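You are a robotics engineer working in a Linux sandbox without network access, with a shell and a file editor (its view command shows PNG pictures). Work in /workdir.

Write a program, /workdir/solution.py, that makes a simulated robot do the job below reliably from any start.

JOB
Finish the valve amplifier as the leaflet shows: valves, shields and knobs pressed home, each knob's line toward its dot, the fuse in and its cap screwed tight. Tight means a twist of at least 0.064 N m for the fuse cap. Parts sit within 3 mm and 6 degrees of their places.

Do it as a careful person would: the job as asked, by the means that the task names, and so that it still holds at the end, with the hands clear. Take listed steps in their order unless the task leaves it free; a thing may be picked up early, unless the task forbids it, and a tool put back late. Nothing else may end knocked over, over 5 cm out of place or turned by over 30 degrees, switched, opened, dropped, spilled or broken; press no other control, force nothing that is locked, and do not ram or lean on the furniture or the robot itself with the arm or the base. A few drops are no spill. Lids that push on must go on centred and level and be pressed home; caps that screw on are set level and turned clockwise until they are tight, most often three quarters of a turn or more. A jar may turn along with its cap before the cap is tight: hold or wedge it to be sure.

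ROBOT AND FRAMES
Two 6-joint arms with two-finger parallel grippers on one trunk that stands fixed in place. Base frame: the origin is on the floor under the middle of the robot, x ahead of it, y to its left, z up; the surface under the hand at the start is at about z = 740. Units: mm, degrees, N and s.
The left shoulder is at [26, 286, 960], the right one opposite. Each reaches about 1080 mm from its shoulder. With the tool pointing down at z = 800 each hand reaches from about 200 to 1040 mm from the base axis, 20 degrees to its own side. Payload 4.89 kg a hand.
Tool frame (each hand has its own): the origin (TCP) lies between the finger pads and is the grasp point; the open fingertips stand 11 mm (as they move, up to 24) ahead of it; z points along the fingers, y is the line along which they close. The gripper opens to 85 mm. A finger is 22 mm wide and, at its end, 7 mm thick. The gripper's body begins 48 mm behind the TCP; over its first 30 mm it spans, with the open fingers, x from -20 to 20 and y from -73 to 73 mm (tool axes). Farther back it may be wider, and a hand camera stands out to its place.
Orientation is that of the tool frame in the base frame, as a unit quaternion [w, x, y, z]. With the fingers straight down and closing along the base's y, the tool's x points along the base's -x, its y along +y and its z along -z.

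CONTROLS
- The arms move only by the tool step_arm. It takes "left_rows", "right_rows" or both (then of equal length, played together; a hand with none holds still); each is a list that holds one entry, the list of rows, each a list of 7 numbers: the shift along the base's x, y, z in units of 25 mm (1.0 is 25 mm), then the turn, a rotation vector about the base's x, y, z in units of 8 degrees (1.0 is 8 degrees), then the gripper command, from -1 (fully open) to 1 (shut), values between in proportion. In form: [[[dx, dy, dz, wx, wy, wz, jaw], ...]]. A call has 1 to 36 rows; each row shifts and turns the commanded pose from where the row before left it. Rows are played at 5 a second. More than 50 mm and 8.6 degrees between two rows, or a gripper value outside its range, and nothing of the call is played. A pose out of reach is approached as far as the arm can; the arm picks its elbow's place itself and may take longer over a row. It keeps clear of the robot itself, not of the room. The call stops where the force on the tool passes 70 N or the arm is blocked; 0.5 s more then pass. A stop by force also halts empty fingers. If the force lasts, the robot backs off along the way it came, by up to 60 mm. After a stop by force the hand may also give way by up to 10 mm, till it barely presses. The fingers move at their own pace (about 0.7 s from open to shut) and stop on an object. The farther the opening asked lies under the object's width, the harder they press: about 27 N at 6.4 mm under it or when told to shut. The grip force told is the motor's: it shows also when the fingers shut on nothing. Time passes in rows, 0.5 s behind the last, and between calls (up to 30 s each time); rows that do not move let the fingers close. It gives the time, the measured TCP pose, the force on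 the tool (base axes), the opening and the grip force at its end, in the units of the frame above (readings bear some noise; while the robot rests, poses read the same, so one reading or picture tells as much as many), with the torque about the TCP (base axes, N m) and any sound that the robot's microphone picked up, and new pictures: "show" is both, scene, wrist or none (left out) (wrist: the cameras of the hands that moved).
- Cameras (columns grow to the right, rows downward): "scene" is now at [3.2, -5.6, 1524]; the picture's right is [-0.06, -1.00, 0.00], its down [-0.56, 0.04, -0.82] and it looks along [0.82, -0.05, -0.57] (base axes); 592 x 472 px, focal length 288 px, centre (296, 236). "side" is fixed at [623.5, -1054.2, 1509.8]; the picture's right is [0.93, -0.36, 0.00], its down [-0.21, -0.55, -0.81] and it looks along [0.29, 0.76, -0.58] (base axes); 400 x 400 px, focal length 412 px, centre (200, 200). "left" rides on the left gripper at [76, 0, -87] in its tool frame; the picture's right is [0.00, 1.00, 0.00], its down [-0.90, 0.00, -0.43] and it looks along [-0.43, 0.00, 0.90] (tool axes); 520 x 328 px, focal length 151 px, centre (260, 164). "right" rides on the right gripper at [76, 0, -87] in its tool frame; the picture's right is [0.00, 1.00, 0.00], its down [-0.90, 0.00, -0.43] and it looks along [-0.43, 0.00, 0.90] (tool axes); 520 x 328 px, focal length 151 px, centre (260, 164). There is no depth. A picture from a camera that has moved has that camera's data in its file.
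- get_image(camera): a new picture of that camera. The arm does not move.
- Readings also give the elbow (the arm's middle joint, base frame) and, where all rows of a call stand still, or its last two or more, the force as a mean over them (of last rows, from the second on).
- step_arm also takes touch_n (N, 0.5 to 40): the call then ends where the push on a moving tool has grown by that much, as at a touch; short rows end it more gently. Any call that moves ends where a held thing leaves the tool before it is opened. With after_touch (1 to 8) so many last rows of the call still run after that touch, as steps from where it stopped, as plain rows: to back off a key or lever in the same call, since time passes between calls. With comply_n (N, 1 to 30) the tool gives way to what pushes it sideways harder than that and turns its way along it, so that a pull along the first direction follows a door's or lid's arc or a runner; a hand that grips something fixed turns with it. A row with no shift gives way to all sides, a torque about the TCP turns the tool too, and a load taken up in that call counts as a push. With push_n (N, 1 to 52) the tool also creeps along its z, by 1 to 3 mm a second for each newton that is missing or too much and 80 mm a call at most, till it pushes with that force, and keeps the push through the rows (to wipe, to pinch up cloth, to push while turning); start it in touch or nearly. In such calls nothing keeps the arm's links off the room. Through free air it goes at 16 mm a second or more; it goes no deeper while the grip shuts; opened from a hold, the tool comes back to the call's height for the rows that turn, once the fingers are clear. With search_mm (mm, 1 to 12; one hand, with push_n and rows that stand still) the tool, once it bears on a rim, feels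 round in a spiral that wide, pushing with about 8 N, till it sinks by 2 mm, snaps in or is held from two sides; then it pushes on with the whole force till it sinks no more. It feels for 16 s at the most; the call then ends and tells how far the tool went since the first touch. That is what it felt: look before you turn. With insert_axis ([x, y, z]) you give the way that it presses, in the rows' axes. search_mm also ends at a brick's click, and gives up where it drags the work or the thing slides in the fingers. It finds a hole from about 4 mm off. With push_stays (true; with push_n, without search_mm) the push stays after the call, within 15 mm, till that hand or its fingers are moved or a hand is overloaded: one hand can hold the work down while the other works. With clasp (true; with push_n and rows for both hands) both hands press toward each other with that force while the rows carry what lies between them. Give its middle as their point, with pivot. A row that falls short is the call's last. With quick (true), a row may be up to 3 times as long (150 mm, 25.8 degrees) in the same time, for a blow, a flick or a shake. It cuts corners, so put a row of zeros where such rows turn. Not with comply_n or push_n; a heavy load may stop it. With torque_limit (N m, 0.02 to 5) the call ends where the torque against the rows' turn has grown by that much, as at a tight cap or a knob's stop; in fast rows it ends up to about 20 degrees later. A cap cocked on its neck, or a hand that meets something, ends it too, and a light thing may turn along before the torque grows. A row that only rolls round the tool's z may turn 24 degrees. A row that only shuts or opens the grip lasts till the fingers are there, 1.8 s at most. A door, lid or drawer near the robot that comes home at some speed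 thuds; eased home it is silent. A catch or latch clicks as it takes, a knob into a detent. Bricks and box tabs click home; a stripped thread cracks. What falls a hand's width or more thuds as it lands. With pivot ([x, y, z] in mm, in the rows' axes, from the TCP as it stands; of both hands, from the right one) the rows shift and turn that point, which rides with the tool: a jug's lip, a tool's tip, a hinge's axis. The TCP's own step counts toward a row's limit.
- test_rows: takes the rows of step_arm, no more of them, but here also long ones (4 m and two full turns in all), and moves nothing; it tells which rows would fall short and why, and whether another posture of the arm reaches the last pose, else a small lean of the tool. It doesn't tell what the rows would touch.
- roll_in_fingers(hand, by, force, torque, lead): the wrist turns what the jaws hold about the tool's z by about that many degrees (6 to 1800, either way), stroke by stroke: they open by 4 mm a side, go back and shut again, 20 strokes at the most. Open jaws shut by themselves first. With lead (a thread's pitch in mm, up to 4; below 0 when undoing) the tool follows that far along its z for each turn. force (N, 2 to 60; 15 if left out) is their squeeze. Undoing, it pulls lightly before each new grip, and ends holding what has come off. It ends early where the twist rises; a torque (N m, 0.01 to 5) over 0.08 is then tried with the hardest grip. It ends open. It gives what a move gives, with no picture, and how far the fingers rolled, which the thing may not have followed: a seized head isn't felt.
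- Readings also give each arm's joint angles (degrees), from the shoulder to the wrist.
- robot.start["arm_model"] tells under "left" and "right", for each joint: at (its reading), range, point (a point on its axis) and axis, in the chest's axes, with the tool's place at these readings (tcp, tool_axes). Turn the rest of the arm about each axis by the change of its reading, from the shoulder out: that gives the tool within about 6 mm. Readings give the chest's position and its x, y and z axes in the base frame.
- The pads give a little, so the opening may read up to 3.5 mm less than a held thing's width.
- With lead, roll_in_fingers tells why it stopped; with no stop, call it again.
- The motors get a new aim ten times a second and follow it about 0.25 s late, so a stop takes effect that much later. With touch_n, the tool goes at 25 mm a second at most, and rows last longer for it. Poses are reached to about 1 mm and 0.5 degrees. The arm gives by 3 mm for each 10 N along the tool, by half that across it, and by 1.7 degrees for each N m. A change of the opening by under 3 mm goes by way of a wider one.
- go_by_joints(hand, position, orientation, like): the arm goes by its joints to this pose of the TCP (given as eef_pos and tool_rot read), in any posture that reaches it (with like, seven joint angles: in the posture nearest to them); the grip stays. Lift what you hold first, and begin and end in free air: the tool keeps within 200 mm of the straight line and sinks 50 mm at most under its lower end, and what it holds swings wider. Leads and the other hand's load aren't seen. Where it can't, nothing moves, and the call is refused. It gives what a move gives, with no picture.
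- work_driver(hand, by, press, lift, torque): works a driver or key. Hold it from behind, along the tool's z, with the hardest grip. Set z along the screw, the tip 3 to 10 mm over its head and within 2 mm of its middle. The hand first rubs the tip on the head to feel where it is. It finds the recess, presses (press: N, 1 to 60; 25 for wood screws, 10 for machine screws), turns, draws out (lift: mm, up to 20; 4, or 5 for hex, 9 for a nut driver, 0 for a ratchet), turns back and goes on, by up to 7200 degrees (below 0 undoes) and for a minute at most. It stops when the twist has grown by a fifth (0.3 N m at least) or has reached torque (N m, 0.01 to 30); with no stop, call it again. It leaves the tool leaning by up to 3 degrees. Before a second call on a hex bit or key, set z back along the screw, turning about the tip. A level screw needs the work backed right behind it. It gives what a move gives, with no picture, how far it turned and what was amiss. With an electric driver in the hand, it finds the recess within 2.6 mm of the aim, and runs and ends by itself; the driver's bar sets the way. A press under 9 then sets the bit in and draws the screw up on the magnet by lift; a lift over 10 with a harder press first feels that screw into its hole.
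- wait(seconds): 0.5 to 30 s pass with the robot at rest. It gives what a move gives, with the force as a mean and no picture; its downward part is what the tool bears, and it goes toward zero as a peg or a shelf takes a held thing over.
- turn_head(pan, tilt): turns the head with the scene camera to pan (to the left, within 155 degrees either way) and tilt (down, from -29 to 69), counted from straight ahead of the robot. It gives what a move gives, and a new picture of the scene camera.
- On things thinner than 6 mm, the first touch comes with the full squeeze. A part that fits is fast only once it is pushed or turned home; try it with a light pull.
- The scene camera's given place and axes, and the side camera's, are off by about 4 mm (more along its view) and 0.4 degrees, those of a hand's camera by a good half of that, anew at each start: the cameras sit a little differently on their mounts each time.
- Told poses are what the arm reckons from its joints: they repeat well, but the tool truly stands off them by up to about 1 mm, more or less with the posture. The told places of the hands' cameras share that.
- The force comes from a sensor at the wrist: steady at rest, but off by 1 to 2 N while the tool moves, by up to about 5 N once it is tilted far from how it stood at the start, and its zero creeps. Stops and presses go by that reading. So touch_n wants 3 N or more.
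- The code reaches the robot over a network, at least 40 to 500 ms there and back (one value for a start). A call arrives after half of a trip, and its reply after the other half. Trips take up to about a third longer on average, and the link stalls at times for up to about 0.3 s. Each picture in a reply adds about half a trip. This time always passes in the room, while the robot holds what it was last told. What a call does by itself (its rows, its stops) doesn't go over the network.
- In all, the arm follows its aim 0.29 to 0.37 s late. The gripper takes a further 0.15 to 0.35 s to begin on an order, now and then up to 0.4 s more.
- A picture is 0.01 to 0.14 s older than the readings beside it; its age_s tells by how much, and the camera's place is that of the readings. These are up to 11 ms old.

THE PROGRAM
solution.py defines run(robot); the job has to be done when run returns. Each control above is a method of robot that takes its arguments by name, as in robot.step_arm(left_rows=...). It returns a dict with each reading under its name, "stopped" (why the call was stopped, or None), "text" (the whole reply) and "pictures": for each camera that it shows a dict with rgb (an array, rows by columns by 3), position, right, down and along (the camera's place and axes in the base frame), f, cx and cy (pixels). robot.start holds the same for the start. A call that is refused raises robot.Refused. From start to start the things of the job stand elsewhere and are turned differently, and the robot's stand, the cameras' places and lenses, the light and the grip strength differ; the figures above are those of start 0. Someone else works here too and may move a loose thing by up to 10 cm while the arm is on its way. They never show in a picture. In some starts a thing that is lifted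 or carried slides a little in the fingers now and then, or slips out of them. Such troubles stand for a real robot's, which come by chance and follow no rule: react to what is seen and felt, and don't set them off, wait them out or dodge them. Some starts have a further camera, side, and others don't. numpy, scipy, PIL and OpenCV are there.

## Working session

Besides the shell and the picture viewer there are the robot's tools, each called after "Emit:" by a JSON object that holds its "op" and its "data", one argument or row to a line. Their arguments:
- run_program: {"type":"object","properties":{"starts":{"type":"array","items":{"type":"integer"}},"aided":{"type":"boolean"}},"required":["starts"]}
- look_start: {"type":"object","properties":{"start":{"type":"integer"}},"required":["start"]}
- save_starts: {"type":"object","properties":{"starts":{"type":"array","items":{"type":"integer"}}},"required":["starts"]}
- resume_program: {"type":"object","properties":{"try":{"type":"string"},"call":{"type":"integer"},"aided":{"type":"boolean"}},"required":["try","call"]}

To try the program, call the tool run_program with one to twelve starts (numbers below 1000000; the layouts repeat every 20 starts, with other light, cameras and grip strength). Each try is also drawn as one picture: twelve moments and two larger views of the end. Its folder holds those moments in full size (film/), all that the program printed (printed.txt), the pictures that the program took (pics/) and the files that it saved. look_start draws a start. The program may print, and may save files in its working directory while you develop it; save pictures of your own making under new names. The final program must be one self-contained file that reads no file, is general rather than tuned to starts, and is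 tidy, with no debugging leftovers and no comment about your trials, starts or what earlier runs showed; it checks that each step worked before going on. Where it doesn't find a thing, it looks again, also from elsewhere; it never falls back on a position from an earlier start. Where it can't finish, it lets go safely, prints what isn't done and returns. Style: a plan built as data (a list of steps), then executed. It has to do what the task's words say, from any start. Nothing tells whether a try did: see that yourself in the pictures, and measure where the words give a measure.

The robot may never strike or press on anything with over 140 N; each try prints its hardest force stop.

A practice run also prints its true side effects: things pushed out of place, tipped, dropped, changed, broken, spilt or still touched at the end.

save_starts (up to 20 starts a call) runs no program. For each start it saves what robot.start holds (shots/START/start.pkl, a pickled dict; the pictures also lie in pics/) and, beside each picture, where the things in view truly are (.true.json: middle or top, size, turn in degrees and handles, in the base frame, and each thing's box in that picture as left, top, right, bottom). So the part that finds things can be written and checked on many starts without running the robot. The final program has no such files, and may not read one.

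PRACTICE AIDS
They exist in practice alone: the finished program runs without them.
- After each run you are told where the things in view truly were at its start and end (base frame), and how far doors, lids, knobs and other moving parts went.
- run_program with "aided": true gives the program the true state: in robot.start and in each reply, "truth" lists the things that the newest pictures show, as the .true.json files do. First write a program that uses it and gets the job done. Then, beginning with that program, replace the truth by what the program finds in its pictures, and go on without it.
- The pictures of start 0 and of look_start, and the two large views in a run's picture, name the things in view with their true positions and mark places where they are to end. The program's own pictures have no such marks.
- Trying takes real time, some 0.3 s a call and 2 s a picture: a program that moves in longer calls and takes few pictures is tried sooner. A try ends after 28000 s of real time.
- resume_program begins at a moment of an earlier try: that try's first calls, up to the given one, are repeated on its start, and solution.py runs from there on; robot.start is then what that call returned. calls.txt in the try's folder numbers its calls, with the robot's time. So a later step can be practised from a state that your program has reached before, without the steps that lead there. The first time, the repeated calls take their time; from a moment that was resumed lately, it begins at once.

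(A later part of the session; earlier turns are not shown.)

View /workdir/v/a.png

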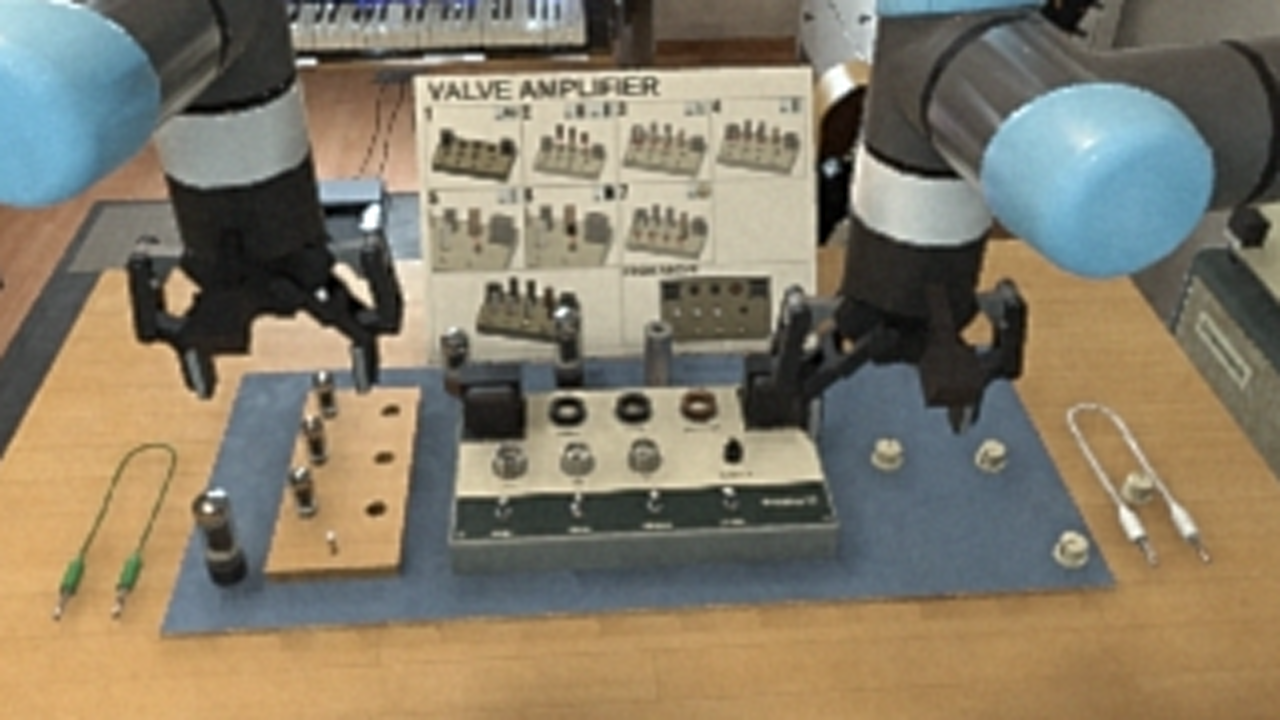

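View /workdir/v/b.png

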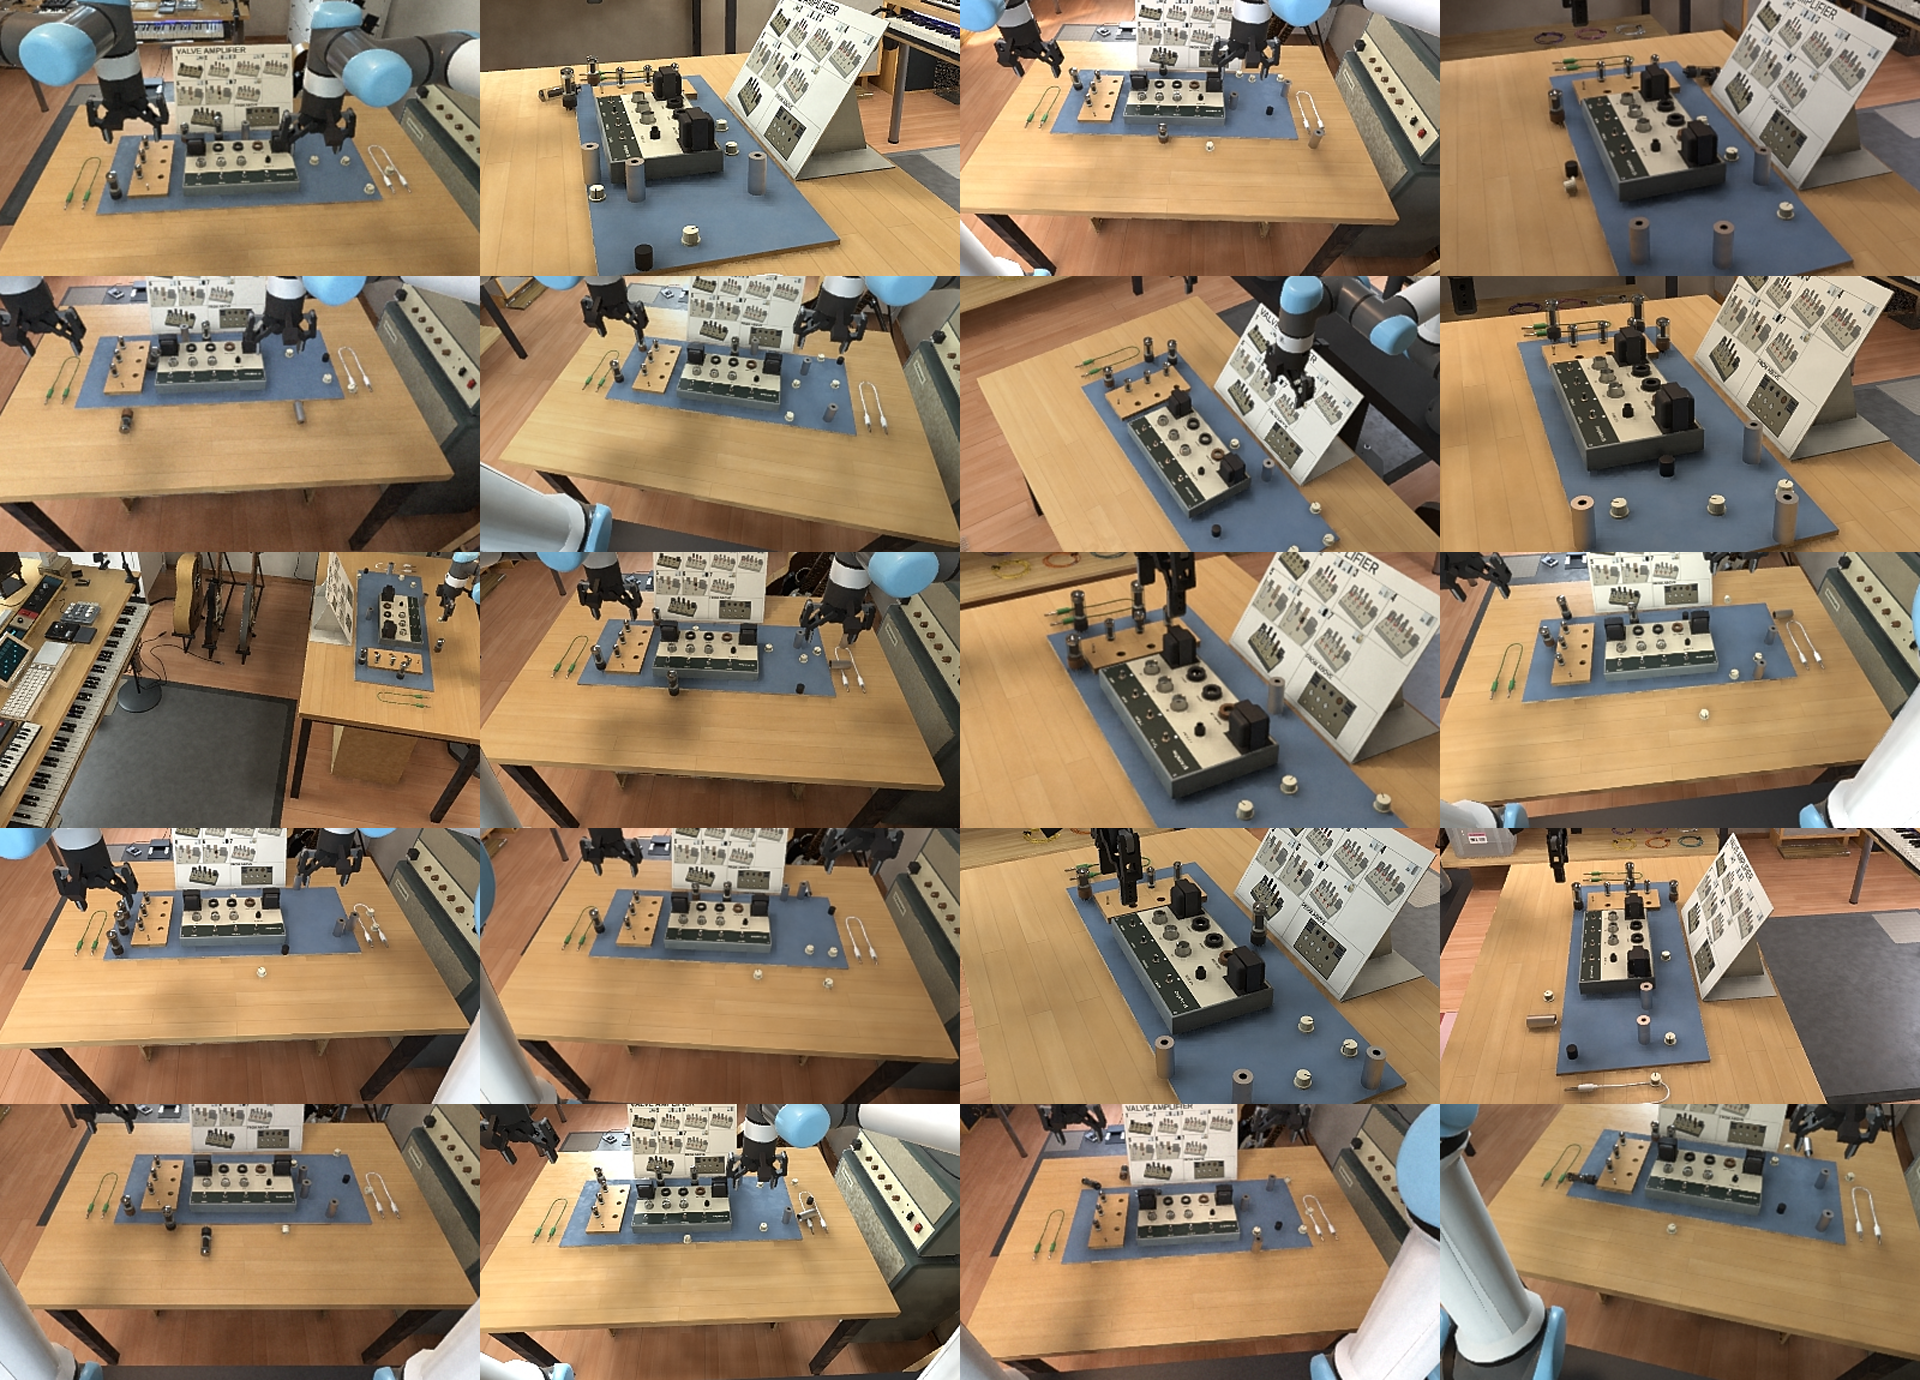

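```bash
cd /workdir; sed -n 86,400p v/summ.txt | grep -v "small valve.*-90.0 0 \[759" | sed 's/\.0//g; s/control //; s/valve shield/shield/' | cut -c1-110
```

```text
== 5 ['scene', 'right', 'left', 'side'] [502, 337.7, 1055.2] [542.7, -138.4, 1054.8] [10.5, 47.9] [-0.2, -0.1,
    amplifier chassis [660, 80, 800] [330, 190, 102] -90 0 [749, 851] 
    knob [552, -120, 758] [26, 26, 19] -5 0 [749, 768] 
    knob [693, -141, 758] [26, 26, 19] 65 0 [749, 768] 
    knob [715, -272, 758] [26, 26, 19] 92 0 [749, 768] 
    knob [841, -232, 758] [26, 26, 19] -44 0 [749, 768] 
    fuse cap [834, -300, 761] [23, 23, 25] -81 0 [749, 774] 
    power valve [601, 456, 799] [32, 32, 100] 131 0 [749, 849] 
    power valve [791, 85, 799] [32, 32, 100] 33 0 [749, 849] 
    rectifier valve [766, 432, 789] [32, 32, 80] 9 0 [749, 829] 
    valve rack [685, 345, 757] [110, 230, 17] -90 0 [749, 766] 
    shield [570, -237, 781] [29, 29, 64] -69 0 [749, 812] 
    shield [760, -169, 781] [29, 29, 64] 73 0 [749, 812] 
    shield [831, 16, 781] [29, 29, 64] 147 0 [749, 812] 
== 6 ['scene', 'right', 'left', 'side'] [579.3, 288.6, 1079.9] [548.1, -231.9, 1044.6] None [0.1, -0, 960.1] 1
    amplifier leaflet [434, 137, 873] [420, 193, 265] 90 0 [740, 1005] 
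    knob [546, 425, 758] [26, 26, 19] 167 0 [749, 768] 
    knob [576, 511, 758] [26, 26, 19] -113 0 [749, 768] 
    knob [605, 150, 758] [26, 26, 19] -102 0 [749, 768] 
    knob [668, 492, 758] [26, 26, 19] -176 0 [749, 768] 
    fuse cap [796, 351, 761] [23, 23, 25] 140 0 [749, 774] 
    power valve [589, -218, 799] [32, 32, 100] -73 0 [749, 849] 
    power valve [645, -267, 799] [32, 32, 100] 57 0 [749, 849] 
    rectifier valve [798, -236, 789] [32, 32, 80] 168 0 [749, 829] 
    small valve [635, -175, 788] [21, 21, 58] 90 0 [759, 817] 
    small valve [700, -175, 788] [21, 21, 58] 90 0 [759, 817] 
    small valve [765, -175, 788] [21, 21, 58] 90 0 [759, 817] 
    valve rack [715, -145, 757] [110, 230, 17] 90 0 [749, 766] 
    shield [592, 281, 781] [29, 29, 64] 42 0 [749, 812] 
    shield [717, 603, 772] [29, 29, 64] 161 0 [740, 803] 
    shield [822, 514, 781] [29, 29, 64] -172 0 [749, 812] 
== 7 ['scene', 'right', 'left', 'side'] [528.1, 333.5, 1116.6] [525.8, -192.6, 1085.4] None [-0.1, 0, 960] 151
    knob [687, -192, 758] [26, 26, 19] 60 0 [749, 768] 
    knob [816, -229, 758] [26, 26, 19] 51 0 [749, 768] 
    knob [818, -346, 749] [26, 26, 19] 45 0 [740, 759] 
    knob [923, -226, 758] [26, 26, 19] -50 0 [749, 768] 
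    fuse cap [780, -120, 761] [23, 23, 25] 126 0 [749, 774] 
    power valve [707, 459, 799] [32, 32, 100] -114 0 [749, 849] 
    power valve [896, 434, 799] [32, 32, 100] 172 0 [749, 849] 
    rectifier valve [919, 322, 789] [32, 32, 80] -107 0 [749, 829] 
    valve rack [785, 345, 757] [110, 230, 17] -90 0 [749, 766] 
    shield [630, -236, 781] [29, 29, 64] -101 0 [749, 812] 
    shield [877, -309, 781] [29, 29, 64] 97 0 [749, 812] 
    shield [917, -128, 781] [29, 29, 64] 75 0 [749, 812] 
== 8 ['scene', 'right', 'left', 'side'] [545.2, 127.8, 1012.4] [547.2, -275.9, 1052.3] None [-0.1, -0, 960] 15
    amplifier chassis [660, -70, 800] [330, 190, 102] -90 0 [749, 851] 
    knob [459, -136, 749] [26, 26, 19] 177 0 [740, 759] 
    knob [574, -379, 758] [26, 26, 19] 35 0 [749, 768] 
    knob [630, -433, 758] [26, 26, 19] 31 0 [749, 768] 
    knob [851, -403, 758] [26, 26, 19] -102 0 [749, 768] 
    fuse cap [814, -450, 761] [23, 23, 25] 146 0 [749, 774] 
    power valve [666, 287, 799] [32, 32, 100] -91 0 [749, 849] 
    power valve [829, 230, 799] [32, 32, 100] 163 0 [749, 849] 
    rectifier valve [492, 81, 780] [32, 32, 80] -69 0 [740, 820] 
    valve rack [685, 195, 757] [110, 230, 17] -90 0 [749, 766] 
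    shield [535, -236, 781] [29, 29, 64] 177 0 [749, 812] 
    shield [692, -468, 781] [29, 29, 64] 40 0 [749, 812] 
    shield [799, -79, 781] [29, 29, 64] -115 0 [749, 812] 
== 9 ['scene', 'right', 'left', 'side'] [629, 297.8, 1018] [556.3, -217.5, 1035.1] [3.7, 44.2] [0, 0, 960] 151
    amplifier chassis [760, 80, 800] [330, 190, 102] -90 0 [749, 851] 
    amplifier project board [790, 80, 744] [800, 330, 9] -90 0 [740, 749] 
    knob [773, -240, 758] [26, 26, 19] -54 0 [749, 768] 
    knob [812, -291, 758] [26, 26, 19] 51 0 [749, 768] 
    knob [817, -127, 758] [26, 26, 19] -141 0 [749, 768] 
    fuse cap [637, -211, 761] [23, 23, 25] -2 0 [749, 774] 
    power valve [608, 169, 790] [32, 32, 100] -33 0 [740, 840] 
    power valve [690, 418, 799] [32, 32, 100] -169 0 [749, 849] 
    rectifier valve [924, 280, 789] [32, 32, 80] 30 0 [749, 829] 
    valve rack [785, 345, 757] [110, 230, 17] -90 0 [749, 766] 
    shield [755, -357, 754] [29, 29, 64] 2 90 [736, 772] 
    shield [843, -228, 781] [29, 29, 64] -115 0 [749, 812] 
    shield [862, -393, 772] [29, 29, 64] 142 0 [740, 803] 
== 10 ['scene', 'right', 'left', 'side'] [603.2, 241.6, 1120.4] [508.7, -234.8, 1111.5] None [0.1, 0, 960.2] 1
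    amplifier chassis [610, -70, 800] [330, 190, 102] -90 0 [749, 851] 
    knob [603, -305, 758] [26, 26, 19] 19 0 [749, 768] 
    knob [679, -446, 758] [26, 26, 19] -41 0 [749, 768] 
    knob [690, -289, 758] [26, 26, 19] -69 0 [749, 768] 
    knob [795, -384, 758] [26, 26, 19] -23 0 [749, 768] 
    fuse cap [523, -375, 761] [23, 23, 25] -90 0 [749, 774] 
    power valve [548, 309, 799] [32, 32, 100] -44 0 [749, 849] 
    power valve [677, 297, 799] [32, 32, 100] 26 0 [749, 849] 
    rectifier valve [495, 177, 789] [32, 32, 80] -52 0 [749, 829] 
    valve rack [635, 195, 757] [110, 230, 17] -90 0 [749, 766] 
    shield [737, -514, 772] [29, 29, 64] -48 0 [740, 803] 
    shield [777, -108, 781] [29, 29, 64] -135 0 [749, 812] 
    shield [863, -458, 772] [29, 29, 64] -133 0 [740, 803] 
== 11 ['scene', 'right', 'left', 'side'] [560.1, 357.3, 1063] [595.3, -206.7, 1059.8] [-6.3, 50.9] [-0.1, -0.1
    amplifier chassis [610, -20, 800] [330, 190, 102] -90 0 [749, 851] 
    knob [383, -123, 749] [26, 26, 19] 102 0 [740, 759] 
    knob [499, -232, 758] [26, 26, 19] 9 0 [749, 768] 
    knob [552, -319, 758] [26, 26, 19] 158 0 [749, 768] 
    knob [835, -286, 752] [26, 26, 19] 52 98 [735, 769] 
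    fuse cap [755, -119, 761] [23, 23, 25] -158 0 [749, 774] 
    power valve [741, 55, 799] [32, 32, 100] -178 0 [749, 849] 
    power valve [797, 284, 799] [32, 32, 100] 83 0 [749, 849] 
    rectifier valve [681, 327, 789] [32, 32, 80] 103 0 [749, 829] 
    valve rack [635, 245, 757] [110, 230, 17] -90 0 [749, 766] 
    shield [492, -301, 781] [29, 29, 64] -116 0 [749, 812] 
    shield [618, -374, 781] [29, 29, 64] 169 0 [749, 812] 
    shield [734, -460, 754] [29, 29, 64] -178 90 [736, 772] 
== 12 ['scene', 'right', 'left', 'side'] [504.2, 245.6, 1073.8] [633.2, -250.5, 1020.2] [-2.1, 45.6] [-0, 0.1,
    amplifier chassis [760, -20, 800] [330, 190, 102] -90 0 [749, 851] 
    amplifier project board [790, -20, 744] [800, 330, 9] -90 0 [740, 749] 
    knob [562, -101, 749] [26, 26, 19] -53 0 [740, 759] 
    knob [733, -498, 749] [26, 26, 19] 125 0 [740, 759] 
    knob [807, -507, 749] [26, 26, 19] -69 0 [740, 759] 
    fuse cap [634, -180, 761] [23, 23, 25] 73 0 [749, 774] 
    power valve [647, 333, 799] [32, 32, 100] -86 0 [749, 849] 
    power valve [730, 331, 799] [32, 32, 100] -117 0 [749, 849] 
    rectifier valve [803, 343, 789] [32, 32, 80] 75 0 [749, 829] 
    valve rack [785, 245, 757] [110, 230, 17] -90 0 [749, 766] 
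    shield [705, -362, 781] [29, 29, 64] 34 0 [749, 812] 
    shield [730, -412, 781] [29, 29, 64] 103 0 [749, 812] 
    shield [950, -271, 781] [29, 29, 64] 57 0 [749, 812] 
== 13 ['scene', 'right', 'left', 'side'] [649.6, 297.8, 1019.4] [556.7, -254.4, 1117.6] [3.1, 46.7] [0.1, 0.1,
    amplifier chassis [710, 30, 800] [330, 190, 102] -90 0 [749, 851] 
    knob [518, -297, 749] [26, 26, 19] 28 0 [740, 759] 
    knob [537, -95, 749] [26, 26, 19] -74 0 [740, 759] 
    knob [629, -330, 758] [26, 26, 19] 176 0 [749, 768] 
    knob [635, -259, 758] [26, 26, 19] 146 0 [749, 768] 
    fuse cap [817, -362, 761] [23, 23, 25] -170 0 [749, 774] 
    power valve [676, 419, 799] [32, 32, 100] -171 0 [749, 849] 
    power valve [843, 7, 799] [32, 32, 100] -79 0 [749, 849] 
    rectifier valve [857, 120, 789] [32, 32, 80] -103 0 [749, 829] 
    valve rack [735, 295, 757] [110, 230, 17] -90 0 [749, 766] 
    shield [882, -201, 781] [29, 29, 64] -117 0 [749, 812] 
    shield [895, -264, 781] [29, 29, 64] -36 0 [749, 812] 
    shield [941, -295, 755] [29, 29, 64] -90 90 [736, 773] 
== 14 ['scene', 'right', 'left', 'side'] [510, 232.1, 1074.1] [545.6, -128.7, 1058.5] None [-0, -0, 959.9] 151
    amplifier chassis [710, 30, 800] [330, 190, 102] -90 0 [749, 851] 
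    knob [755, -446, 749] [26, 26, 19] -3 0 [740, 759] 
    knob [759, -306, 758] [26, 26, 19] -136 0 [749, 768] 
    knob [829, -204, 758] [26, 26, 19] -125 0 [749, 768] 
    knob [862, -280, 758] [26, 26, 19] 86 0 [749, 768] 
    fuse cap [806, -403, 752] [23, 23, 25] 88 0 [740, 765] 
    power valve [743, 416, 799] [32, 32, 100] 117 0 [749, 849] 
    power valve [873, 45, 799] [32, 32, 100] -32 0 [749, 849] 
    rectifier valve [605, 362, 789] [32, 32, 80] -156 0 [749, 829] 
    valve rack [735, 295, 757] [110, 230, 17] -90 0 [749, 766] 
    shield [577, -201, 781] [29, 29, 64] 31 0 [749, 812] 
    shield [653, -309, 781] [29, 29, 64] -174 0 [749, 812] 
    shield [853, -347, 781] [29, 29, 64] -16 0 [749, 812] 
== 15 ['scene', 'right', 'left', 'side'] [496.8, 423.2, 1094.3] [559.2, -38.5, 1085.5] None [-0.1, -0.2, 959.9
    amplifier chassis [660, 80, 800] [330, 190, 102] -90 0 [749, 851] 
    amplifier project board [690, 80, 744] [800, 330, 9] -90 0 [740, 749] 
    knob [487, -76, 749] [26, 26, 19] 55 0 [740, 759] 
    knob [732, -358, 749] [26, 26, 19] 2 0 [740, 759] 
    knob [773, -258, 758] [26, 26, 19] 174 0 [749, 768] 
    knob [793, 43, 758] [26, 26, 19] 134 0 [749, 768] 
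    fuse cap [558, -275, 761] [23, 23, 25] 153 0 [749, 774] 
    power valve [543, 321, 799] [32, 32, 100] 84 0 [749, 849] 
    power valve [712, 442, 799] [32, 32, 100] 118 0 [749, 849] 
    rectifier valve [848, 340, 789] [32, 32, 80] 120 0 [749, 829] 
    shield [480, -167, 755] [29, 29, 64] -92 90 [736, 773] 
    shield [716, -247, 781] [29, 29, 64] 172 0 [749, 812] 
    shield [729, -138, 781] [29, 29, 64] -63 0 [749, 812] 
== 16 ['scene', 'right', 'left', 'side'] [657.1, 317.5, 1037.3] [623.7, -290.3, 1100.6] [-0.2, 49.5] [-0.2, 0,
    amplifier chassis [710, -20, 800] [330, 190, 102] -90 0 [749, 851] 
    knob [547, -149, 752] [26, 26, 19] -120 98 [735, 769] 
    knob [712, -446, 752] [26, 26, 19] 176 98 [732, 771] 
    knob [840, -207, 758] [26, 26, 19] -67 0 [749, 768] 
    knob [902, -379, 758] [26, 26, 19] 132 0 [749, 768] 
    fuse cap [757, -377, 761] [23, 23, 25] -90 0 [749, 774] 
    power valve [505, 89, 755] [32, 32, 100] 93 91 [732, 778] 
    power valve [561, 199, 790] [32, 32, 100] -92 0 [740, 840] 
    rectifier valve [611, 331, 789] [32, 32, 80] 116 0 [749, 829] 
    valve rack [735, 245, 757] [110, 230, 17] -90 0 [749, 766] 
    shield [608, -293, 781] [29, 29, 64] 158 0 [749, 812] 
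    shield [690, -223, 781] [29, 29, 64] 28 0 [749, 812] 
    shield [759, -223, 781] [29, 29, 64] 33 0 [749, 812] 
== 17 ['scene', 'right', 'left', 'side'] [551.7, 391, 1111.8] [545.4, -126.9, 1018.9] [-2.2, 45.7] [-0.1, -0.1
    amplifier chassis [710, 80, 800] [330, 190, 102] -90 0 [749, 851] 
    amplifier project board [740, 80, 744] [800, 330, 9] -90 0 [740, 749] 
    knob [582, 62, 758] [26, 26, 19] 72 0 [749, 768] 
    knob [624, -195, 758] [26, 26, 19] -108 0 [749, 768] 
    knob [844, -216, 758] [26, 26, 19] 140 0 [749, 768] 
    knob [862, -360, 749] [26, 26, 19] -71 0 [740, 759] 
    fuse cap [749, -390, 752] [23, 23, 25] 14 0 [740, 765] 
    power valve [848, 40, 799] [32, 32, 100] 75 0 [749, 849] 
    power valve [852, 172, 799] [32, 32, 100] -79 0 [749, 849] 
    rectifier valve [882, 407, 789] [32, 32, 80] 142 0 [749, 829] 
    shield [654, -278, 781] [29, 29, 64] -36 0 [749, 812] 
    shield [677, -357, 755] [29, 29, 64] -159 90 [734, 775] 
    shield [862, -133, 781] [29, 29, 64] 167 0 [749, 812] 
== 18 ['scene', 'right', 'left', 'side'] [624.2, 242.3, 1092.4] [639.5, -276.7, 1056.3] [-4, 48] [0, -0, 960.1
    amplifier fuse [538, 245, 769] [6, 6, 32] -90 0 [753, 785] 
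    knob [541, -405, 758] [26, 26, 19] -127 0 [749, 768] 
    knob [545, -249, 758] [26, 26, 19] -130 0 [749, 768] 
    knob [624, -461, 749] [26, 26, 19] -57 0 [740, 759] 
    knob [788, -428, 755] [26, 26, 19] -17 34 [738, 772] 
    fuse cap [559, -326, 761] [23, 23, 25] -148 0 [749, 774] 
    power valve [748, 116, 764] [32, 32, 100] -4 91 [745, 784] 
    power valve [820, 341, 761] [32, 32, 100] 140 99 [735, 788] 
    rectifier valve [881, 223, 755] [32, 32, 80] 89 91 [736, 775] 
    valve rack [635, 245, 757] [110, 230, 17] -90 0 [749, 766] 
    shield [476, -230, 781] [29, 29, 64] 35 0 [749, 812] 
    shield [654, -227, 781] [29, 29, 64] -178 0 [749, 812] 
    shield [748, -344, 781] [29, 29, 64] 45 0 [749, 812] 
== 19 ['scene', 'right', 'left', 'side'] [640.7, 453.6, 1057.4] [539.9, -152.9, 1075.2] [12.4, 50.2] [-0.2, 0.
    amplifier chassis [710, 80, 800] [330, 190, 102] -90 0 [749, 851] 
    knob [524, 143, 749] [26, 26, 19] -134 0 [740, 759] 
    knob [840, -356, 749] [26, 26, 19] 87 0 [740, 759] 
    knob [852, -122, 758] [26, 26, 19] -97 0 [749, 768] 
    knob [934, -165, 752] [26, 26, 19] -102 98 [732, 771] 
    fuse cap [652, -146, 761] [23, 23, 25] -107 0 [749, 774] 
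    power valve [639, 450, 764] [32, 32, 100] 3 91 [741, 787] 
    power valve [840, 217, 799] [32, 32, 100] -177 0 [749, 849] 
    rectifier valve [877, 281, 789] [32, 32, 80] -105 0 [749, 829] 
    small valve [750, 374, 788] [21, 21, 58] -89 0 [759, 817] 
    small valve [815, 375, 788] [21, 21, 58] -89 0 [759, 817] 
    valve rack [735, 344, 757] [110, 230, 17] -89 0 [749, 766] 
    shield [616, -255, 781] [29, 29, 64] -53 0 [749, 812] 
    shield [778, -259, 781] [29, 29, 64] -66 0 [749, 812] 
    shield [954, -230, 754] [29, 29, 64] 92 90 [736, 772] 
```

Emit:
{"op": "look_start", "data": {
  "start": 4
}}

```text
time: 0.0
left_eef_pos: [518.2, 330.0, 1065.5]
left_tool_rot: [0.0, 0.0, 1.0, 0.0]
left_ft_force: [0.0, 0.0, 0.0]
left_ft_torque: [0.0, 0.0, 0.0]
left_opening: 85.1
left_finger_force: 0.1
left_joint angles: [-5.6, -5.1, 0.0, 106.2, 101.2, 90.0, -5.6]
left_elbow: [22.9, 409.1, 1383.1]
right_eef_pos: [545.1, -130.1, 1024.5]
right_tool_rot: [0.0, 0.0, 1.0, 0.0]
right_ft_force: [0.0, 0.0, 0.0]
right_ft_torque: [0.0, 0.0, 0.0]
right_opening: 85.1
right_finger_force: 0.0
right_joint angles: [17.2, 9.9, 0.0, 96.7, 106.6, 90.0, 17.2]
right_elbow: [128.2, -391.9, 1379.0]
chest position: [-0.2, -0.2, 960.0]
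chest axes: [[1.0, -0.0002, 0.0], [0.0002, 1.0, 0.0], [0.0, 0.0, 1.0]]
head pan, tilt: [-2.8, 46.1]
pictures: runs/002_start4/pics/000_scene.png, runs/002_start4/pics/000_right.png, runs/002_start4/pics/000_left.png, runs/002_start4/pics/000_side.png
```

```bash
cd /workdir; cat > tools/mont.py <<'E'
import pickle,cv2,numpy as np,sys
s=sys.argv[1]
d=pickle.load(open(f'shots/{s}/start.pkl','rb'))
P=d['pictures']
c=np.zeros((472+328,1040,3),np.uint8)
c[:472,:592]=P['scene']['rgb']
if 'side' in P:
    h,w=P['side']['rgb'].shape[:2]; c[:h,600:600+w]=P['side']['rgb']
c[472:,:520]=P['left']['rgb']; c[472:,520:]=P['right']['rgb']
cv2.imwrite(f'v/m{s}.png',cv2.resize(c[:,:,::-1],None,fx=1.6,fy=1.6,interpolation=cv2.INTER_CUBIC))
E
python3 tools/mont.py 6; python3 tools/mont.py 3
```

```text
(no output)
```

View /workdir/v/m6.png

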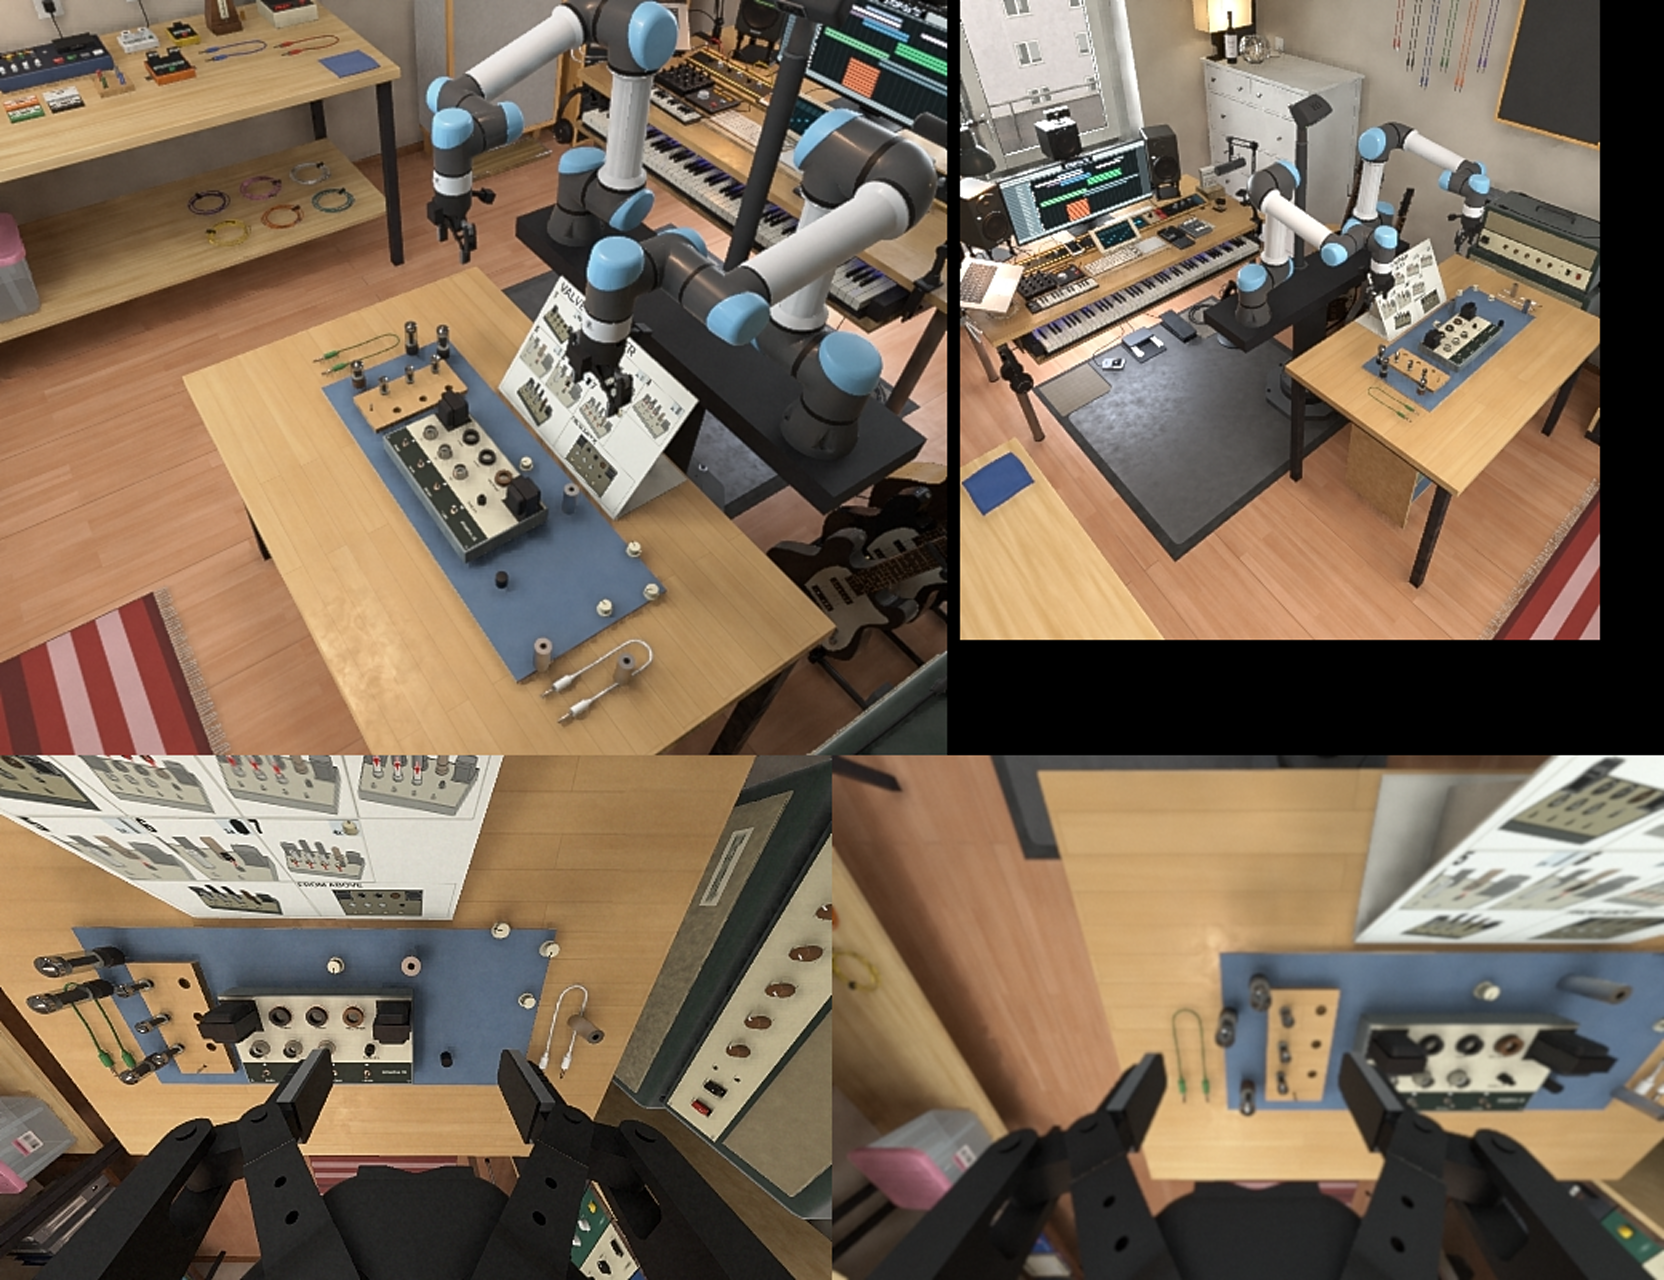

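```bash
cd /workdir; python3 -c "
import pickle,cv2,numpy as np
for s in range(20):
    d=pickle.load(open(f'shots/{s}/start.pkl','rb'))
    o=[]
    for c in ('left','right','scene','side'):
        p=d['pictures'][c]
        g=cv2.cvtColor(p['rgb'],cv2.COLOR_RGB2GRAY).astype(float)
        o.append('%s lap %.0f mean %.0f'%(c,np.percentile(abs(cv2.Laplacian(g,-1)),98),g.mean()))
    print(s,o,d['pictures']['scene']['position'],d['pictures']['side']['position'])
"
cat > lib0.py <<'E'
import numpy as np, pickle, cv2
from scipy.spatial.transform import Rotation as Rot
def qR(q): return Rot.from_quat([q[1],q[2],q[3],q[0]]).as_matrix()
def Rq(R):
    q=Rot.from_matrix(R).as_quat(); return [q[3],q[0],q[1],q[2]]
def rot(axis,deg): return Rot.from_rotvec(np.radians(deg)*np.array(axis,float)/np.linalg.norm(axis)).as_matrix()
DOWN=np.diag([-1.,1,-1])
X,Y,Z=np.eye(3)
class R_:
    def __init__(s,robot):
        s.r=robot; s.last=robot.start; s.jaw={'left':-1,'right':-1}; s.n=0; s.log=[]
    def pose(s,h): return np.array(s.last[h+'_eef_pos']),qR(s.last[h+'_tool_rot'])
    def move(s,h,p,R=None,jaw=None,step=40,astep=8,hold=0,**kw):
        p0,R0=s.pose(h)
        if R is None: R=R0
        if jaw is not None: s.jaw[h]=jaw
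        d=np.array(p,float)-p0; w=np.degrees(Rot.from_matrix(R@R0.T).as_rotvec())
        n=max(1,int(np.ceil(max(np.linalg.norm(d)/step,np.linalg.norm(w)/astep))))
        rows=[[*(d/n/25),*(w/n/8),s.jaw[h]] for _ in range(n)]+[[0,0,0,0,0,0,s.jaw[h]]]*hold
        while rows:
            s.last=s.r.step_arm(**{h+'_rows':[[[float(x) for x in r] for r in rows[:36]]]},**kw); rows=rows[36:]
            if s.last['stopped']: print('STOP',s.last['stopped']); break
        return s.last
    def shot(s,cam,tag=''):
        r=s.r.get_image(camera=cam)
        p=r['pictures'][cam]
        s.log.append(dict(tag=tag,cam=cam,pic=p,read={k:v for k,v in s.last.items() if k not in('pictures','arm_model')},truth=r.get('truth')))
        return p
    def save(s,name='log.pkl'): pickle.dump(s.log,open(name,'wb'))
E

```

```text
0 ['left lap 42 mean 115', 'right lap 52 mean 106', 'scene lap 98 mean 119', 'side lap 153 mean 115'] [   3.2   -5.6 1524. ] [  623.5 -1054.2  1509.8]
1 ['left lap 47 mean 99', 'right lap 52 mean 116', 'scene lap 249 mean 134', 'side lap 302 mean 147'] [ 503.1 -929.9 1197.3] [-169.  1882.7 2170.3]
2 ['left lap 121 mean 127', 'right lap 65 mean 120', 'scene lap 189 mean 144', 'side lap 121 mean 128'] [  -3.2    1.8 1509.1] [ 749.3 -859.3 1797.2]
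3 ['left lap 75 mean 111', 'right lap 118 mean 87', 'scene lap 85 mean 106', 'side lap 151 mean 95'] [  449.7 -1007.1  1329. ] [1958.9 -736.2 2047.7]
4 ['left lap 56 mean 127', 'right lap 85 mean 127', 'scene lap 101 mean 131', 'side lap 150 mean 141'] [  -4.9   -4.  1506.5] [ 887.2 -645.7 2159.3]
5 ['left lap 140 mean 142', 'right lap 53 mean 128', 'scene lap 138 mean 122', 'side lap 171 mean 133'] [  -7.6   14.6 1504. ] [ 563.  -909.7 1362.1]
6 ['left lap 179 mean 106', 'right lap 31 mean 114', 'scene lap 112 mean 116', 'side lap 168 mean 134'] [1244.5  975.2 2065.8] [ 1502.6 -1627.9  2288.3]
7 ['left lap 54 mean 115', 'right lap 31 mean 103', 'scene lap 164 mean 117', 'side lap 149 mean 114'] [ 524.9 -883.8 1295.2] [1104.3 -473.7 2268.6]
8 ['left lap 78 mean 144', 'right lap 41 mean 109', 'scene lap 216 mean 120', 'side lap 140 mean 127'] [1084.1 1777.2 2335.3] [-365.3 1952.7 1655.8]
9 ['left lap 68 mean 120', 'right lap 55 mean 117', 'scene lap 173 mean 113', 'side lap 140 mean 112'] [  -3.3    5.4 1509.3] [ 727.4 -297.6 2266.7]
10 ['left lap 90 mean 115', 'right lap 91 mean 108', 'scene lap 83 mean 118', 'side lap 90 mean 110'] [ 229.8 -910.5 1496.2] [ 1139.2 -1061.   1927.1]
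11 ['left lap 62 mean 133', 'right lap 41 mean 122', 'scene lap 137 mean 140', 'side lap 121 mean 148'] [  -9.5   -8.4 1500. ] [1272.7 1301.4 2310.2]
12 ['left lap 36 mean 118', 'right lap 31 mean 126', 'scene lap 190 mean 134', 'side lap 161 mean 111'] [  -4.4   -3.  1507.3] [1580.8 1592.3 2004.9]
13 ['left lap 39 mean 142', 'right lap 102 mean 105', 'scene lap 114 mean 118', 'side lap 259 mean 116'] [  -5.3    4.3 1505.8] [ 841.6 -908.2 1738.7]
14 ['left lap 42 mean 91', 'right lap 151 mean 109', 'scene lap 236 mean 120', 'side lap 98 mean 107'] [ 343.5 -847.2 1461.6] [ 731.5 -745.6 2013.3]
15 ['left lap 44 mean 119', 'right lap 185 mean 122', 'scene lap 199 mean 114', 'side lap 225 mean 108'] [ 695.8 -997.2 1567.4] [ -40.4 1778.6 1698.1]
16 ['left lap 120 mean 129', 'right lap 61 mean 105', 'scene lap 124 mean 121', 'side lap 182 mean 105'] [-7.8000e+00 -3.0000e-01  1.5018e+03] [1287.8 -850.3 2082.5]
17 ['left lap 30 mean 119', 'right lap 39 mean 127', 'scene lap 237 mean 142', 'side lap 254 mean 125'] [  -4.4   -3.1 1507.2] [ 540.6 -907.8 1455.4]
18 ['left lap 194 mean 150', 'right lap 58 mean 134', 'scene lap 98 mean 125', 'side lap 154 mean 110'] [  -6.6   -5.6 1503.9] [1832.7 -841.1 1955.6]
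19 ['left lap 89 mean 114', 'right lap 141 mean 93', 'scene lap 87 mean 104', 'side lap 172 mean 93'] [ -10.2   16.8 1500.9] [ 623.9 -994.6 1221.5]
```

```bash
cd /workdir; cat lib0.py > solution.py; cat >> solution.py <<'E'
def run(robot):
    r=R_(robot); h='left'
    print(robot.start['truth'] if 'truth' in robot.start else None)
    r.move('right',[500,-400,1100])
    r.move(h,[700,230,1080])
    R=rot(Y,55)@DOWN
    print(R)
    n=np.array([0.89,0,0.45]); b=np.array([530,0,740.]); up=np.array([-0.45,0,0.89])
    r.move(h,[700,230,1050],R)
    for s,ys in ((170,(290,190,90,-10)),(110,(-10,90,190,290))):
        for y in ys:
            p=b+up*s+n*55+Y*y
            print(r.move(h,p,R,hold=2)['text'][:200])
            r.shot(h,f'leaf{s}_{y}')
    r.move(h,[700,230,1000],R)
    r.move(h,[700,230,1000],DOWN)
    for y in (250,130,20):
        r.move(h,[680,y,900],DOWN,hold=2); r.shot(h,'top')
    r.move(h,[680,20,960],DOWN)
    R=rot(Y,20)@DOWN
    r.move(h,[680,230,960],R)
    for y in (230,130,40):
        r.move(h,[600,y,880],R,hold=2); r.shot(h,'leaflow')
    r.move(h,[700,130,960],DOWN)
    for y in (20,120,220):
        r.move(h,[830,y,850],DOWN,hold=2); r.shot(h,'top2')
    r.move(h,[830,220,900],DOWN)
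    r.save()
E
```

```text
(no output)
```

Emit:
{"op": "run_program", "data": {
  "starts": [6],
  "aided": true
}}

```text
start 6: the program ran to its end; ended at 53 s after 43 calls; force stops 0; side effects: none; picture: runs/003_start6/film.png
truly, at the start (base frame, mm): power valve middle [645.0, -267.0, 799.0], turned 57.0 degrees; power valve middle [589.0, -218.0, 799.0], turned -73.0 degrees; rectifier valve middle [798.0, -236.0, 789.0], turned 168.0 degrees; small valve middle [765.0, -175.0, 788.0], turned 90.0 degrees; small valve middle [700.0, -175.0, 788.0], turned 90.0 degrees; small valve middle [635.0, -175.0, 788.0], turned 90.0 degrees; valve shield middle [717.0, 603.0, 772.0], turned 161.0 degrees; valve shield middle [822.0, 514.0, 781.0], turned -172.0 degrees; valve shield middle [592.0, 281.0, 781.0], turned 42.0 degrees; fuse cap middle [796.0, 351.0, 761.0], turned 140.0 degrees; control knob middle [576.0, 511.0, 758.0], turned -113.0 degrees; control knob middle [605.0, 150.0, 758.0], turned -102.0 degrees; control knob middle [668.0, 492.0, 758.0], turned -176.0 degrees; control knob middle [546.0, 425.0, 758.0], turned 167.0 degrees; amplifier leaflet middle [434.0, 137.0, 873.0], turned 90.0 degrees; valve rack middle [715.0, -145.0, 757.0], turned 90.0 degrees
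truly, at the end (base frame, mm): power valve middle [645.0, -267.0, 799.0], turned 57.0 degrees; power valve middle [589.0, -218.0, 799.0], turned -73.0 degrees; rectifier valve middle [798.0, -236.0, 789.0], turned 168.0 degrees; small valve middle [765.0, -175.0, 788.0], turned 90.0 degrees; small valve middle [700.0, -175.0, 788.0], turned 90.0 degrees; small valve middle [635.0, -175.0, 788.0], turned 90.0 degrees; valve shield middle [717.0, 603.0, 772.0], turned 161.0 degrees; valve shield middle [822.0, 514.0, 781.0], turned -172.0 degrees; valve shield middle [592.0, 281.0, 781.0], turned 42.0 degrees; fuse cap middle [796.0, 351.0, 761.0], turned 140.0 degrees; control knob middle [576.0, 511.0, 758.0], turned -113.0 degrees; control knob middle [605.0, 150.0, 758.0], turned -102.0 degrees; control knob middle [668.0, 492.0, 758.0], turned -176.0 degrees; control knob middle [546.0, 425.0, 758.0], turned 167.0 degrees; amplifier chassis middle [740.0, 120.0, 800.0], turned 90.0 degrees; amplifier project board middle [710.0, 120.0, 744.0], turned 90.0 degrees
w': -113.0, 'tilt': 0, 'foot_top_z': [749.0, 768.0]}, {'name': 'control knob', 'centre': [605.0, 150.0, 758.0], 'size': [26.0, 26.0, 19.0], 'yaw': -102.0, 'tilt': 0, 'foot_top_z': [749.0, 768.0]}, {'name': 'control knob', 'centre': [668.0, 492.0, 758.0], 'size': [26.0, 26.0, 19.0], 'yaw': -176.0, 'tilt': 0, 'foot_top_z': [749.0, 768.0]}, {'name': 'control knob', 'centre': [546.0, 425.0, 758.0], 'size': [26.0, 26.0, 19.0], 'yaw': 167.0, 'tilt': 0, 'foot_top_z': [749.0, 768.0]}, {'name': 'amplifier leaflet', 'centre': [434.0, 137.0, 873.0], 'size': [420.0, 193.0, 265.0], 'yaw': 90.0, 'tilt': 0, 'foot_top_z': [740.0, 1005.0]}, {'name': 'valve rack', 'centre': [715.0, -145.0, 757.0], 'size': [110.0, 230.0, 17.0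], 'yaw': 90.0, 'tilt': 0, 'foot_top_z': [749.0, 766.0]}]
[[-0.57357644  0.         -0.81915204]
 [ 0.          1.          0.        ]
 [ 0.81915204  0.         -0.57357644]]
time: 8.4
left_eef_pos: [501.5, 289.3, 915.7]
left_tool_rot: [-0.462, -0.003, 0.887, 0.0]
left_ft_force: [0.0, -1.0, -0.2]
left_mean force: [-0.41, -0.53, -1.26]
left_ft_torque: [0.0, 0.07, -0.2]
left
time: 10.6
left_eef_pos: [502.3, 190.3, 916.2]
left_tool_rot: [-0.464, 0.002, 0.886, 0.0]
left_ft_force: [-0.1, -0.7, -0.5]
left_mean force: [-0.2, -1.19, -0.38]
left_ft_torque: [-0.03, 0.1, -0.16]
le
time: 12.7
left_eef_pos: [502.4, 90.3, 915.6]
left_tool_rot: [-0.463, -0.002, 0.886, 0.0]
left_ft_force: [-0.3, -0.3, -0.5]
left_mean force: [-0.15, -1.04, -0.29]
left_ft_torque: [-0.06, 0.07, -0.11]

time: 14.8
left_eef_pos: [502.1, -9.9, 916.2]
left_tool_rot: [-0.459, 0.003, 0.888, -0.001]
left_ft_force: [-0.5, -0.3, -0.8]
left_mean force: [-0.32, -0.94, -0.3]
left_ft_torque: [-0.06, 0.11, -0.12]
time: 16.6
left_eef_pos: [529.9, -9.4, 862.3]
left_tool_rot: [-0.462, -0.002, 0.887, -0.002]
left_ft_force: [-0.5, -0.4, -0.3]
left_mean force: [-0.12, -0.47, -0.46]
left_ft_torque: [-0.05, 0.04, -0.1
time: 18.7
left_eef_pos: [529.1, 89.4, 863.2]
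left_tool_rot: [-0.461, -0.001, 0.888, 0.003]
left_ft_force: [-0.2, -0.9, -0.5]
left_mean force: [-0.26, -0.35, -0.89]
left_ft_torque: [-0.01, 0.08, -0.2]
time: 20.9
left_eef_pos: [529.3, 189.7, 862.1]
left_tool_rot: [-0.463, 0.001, 0.886, 0.0]
left_ft_force: [-0.4, -1.3, -0.8]
left_mean force: [-0.33, -0.41, -0.93]
left_ft_torque: [0.01, 0.1, -0.24]
le
time: 23.0
left_eef_pos: [529.9, 290.2, 862.8]
left_tool_rot: [-0.463, 0.001, 0.886, 0.0]
left_ft_force: [-0.6, -0.8, -0.6]
left_mean force: [-0.53, -0.24, -0.65]
left_ft_torque: [-0.01, 0.05, -0.18]
```

```bash
cd /workdir; ls -R runs/003_start6 | head -70; python3 -c "
import pickle,cv2,numpy as np
L=pickle.load(open('runs/003_start6/log.pkl','rb'))
for i,l in enumerate(L): print(i,l['tag'],l['pic']['position'])
c=[cv2.resize(l['pic']['rgb'][:230,60:460,::-1],None,fx=2.2,fy=2.2,interpolation=cv2.INTER_CUBIC) for l in L]
cv2.imwrite('v/a.png',np.vstack([np.hstack(c[0:2]),np.hstack(c[2:4])]))
cv2.imwrite('v/b.png',np.vstack([np.hstack(c[4:6]),np.hstack(c[6:8])]))
"
```

```text
runs/003_start6:
calls.txt
film
film.png
log.pkl
pics
printed.txt
solution.py

runs/003_start6/film:
00_0s.png
01_6s.png
02_11s.png
03_17s.png
04_23s.png
05_29s.png
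06_29s.png
07_35s.png
08_41s.png
09_48s.png
10_53s.png
11_53s.png

runs/003_start6/pics:
000_left.json
000_left.png
000_right.json
000_right.png
000_scene.json
000_scene.png
000_side.json
000_side.png
006_left.json
006_left.png
008_left.json
008_left.png
011_left.json
011_left.png
013_left.json
013_left.png
016_left.json
016_left.png
018_left.json
018_left.png
020_left.json
020_left.png
023_left.json
023_left.png
028_left.json
028_left.png
030_left.json
030_left.png
032_left.json
032_left.png
037_left.json
037_left.png
040_left.json
040_left.png
042_left.json
042_left.png
046_left.json
046_left.png
048_left.json
048_left.png
050_left.json
050_left.png
0 leaf170_290 [ 529.   289.3 1026.9]
1 leaf170_190 [ 530.5  190.7 1027.4]
2 leaf170_90 [ 530.1   90.6 1026.9]
3 leaf170_-10 [ 528.9   -9.3 1027.7]
4 leaf110_-10 [557.4  -9.5 973.7]
5 leaf110_90 [556.4  88.6 974.5]
6 leaf110_190 [557.1 189.7 973.5]
7 leaf110_290 [558.  290.4 974.2]
8 top [603.7 250.2 986. ]
9 top [603.9 129.9 987.3]
10 top [603.5  20.9 986. ]
11 leaflow [557.7 230.3 986.9]
12 leaflow [558.7 130.  986.8]
13 leaflow [558.1  40.5 987.4]
14 top2 [753.   20.1 936.5]
15 top2 [754.4 120.2 936.4]
16 top2 [754.1 220.2 937.1]
```

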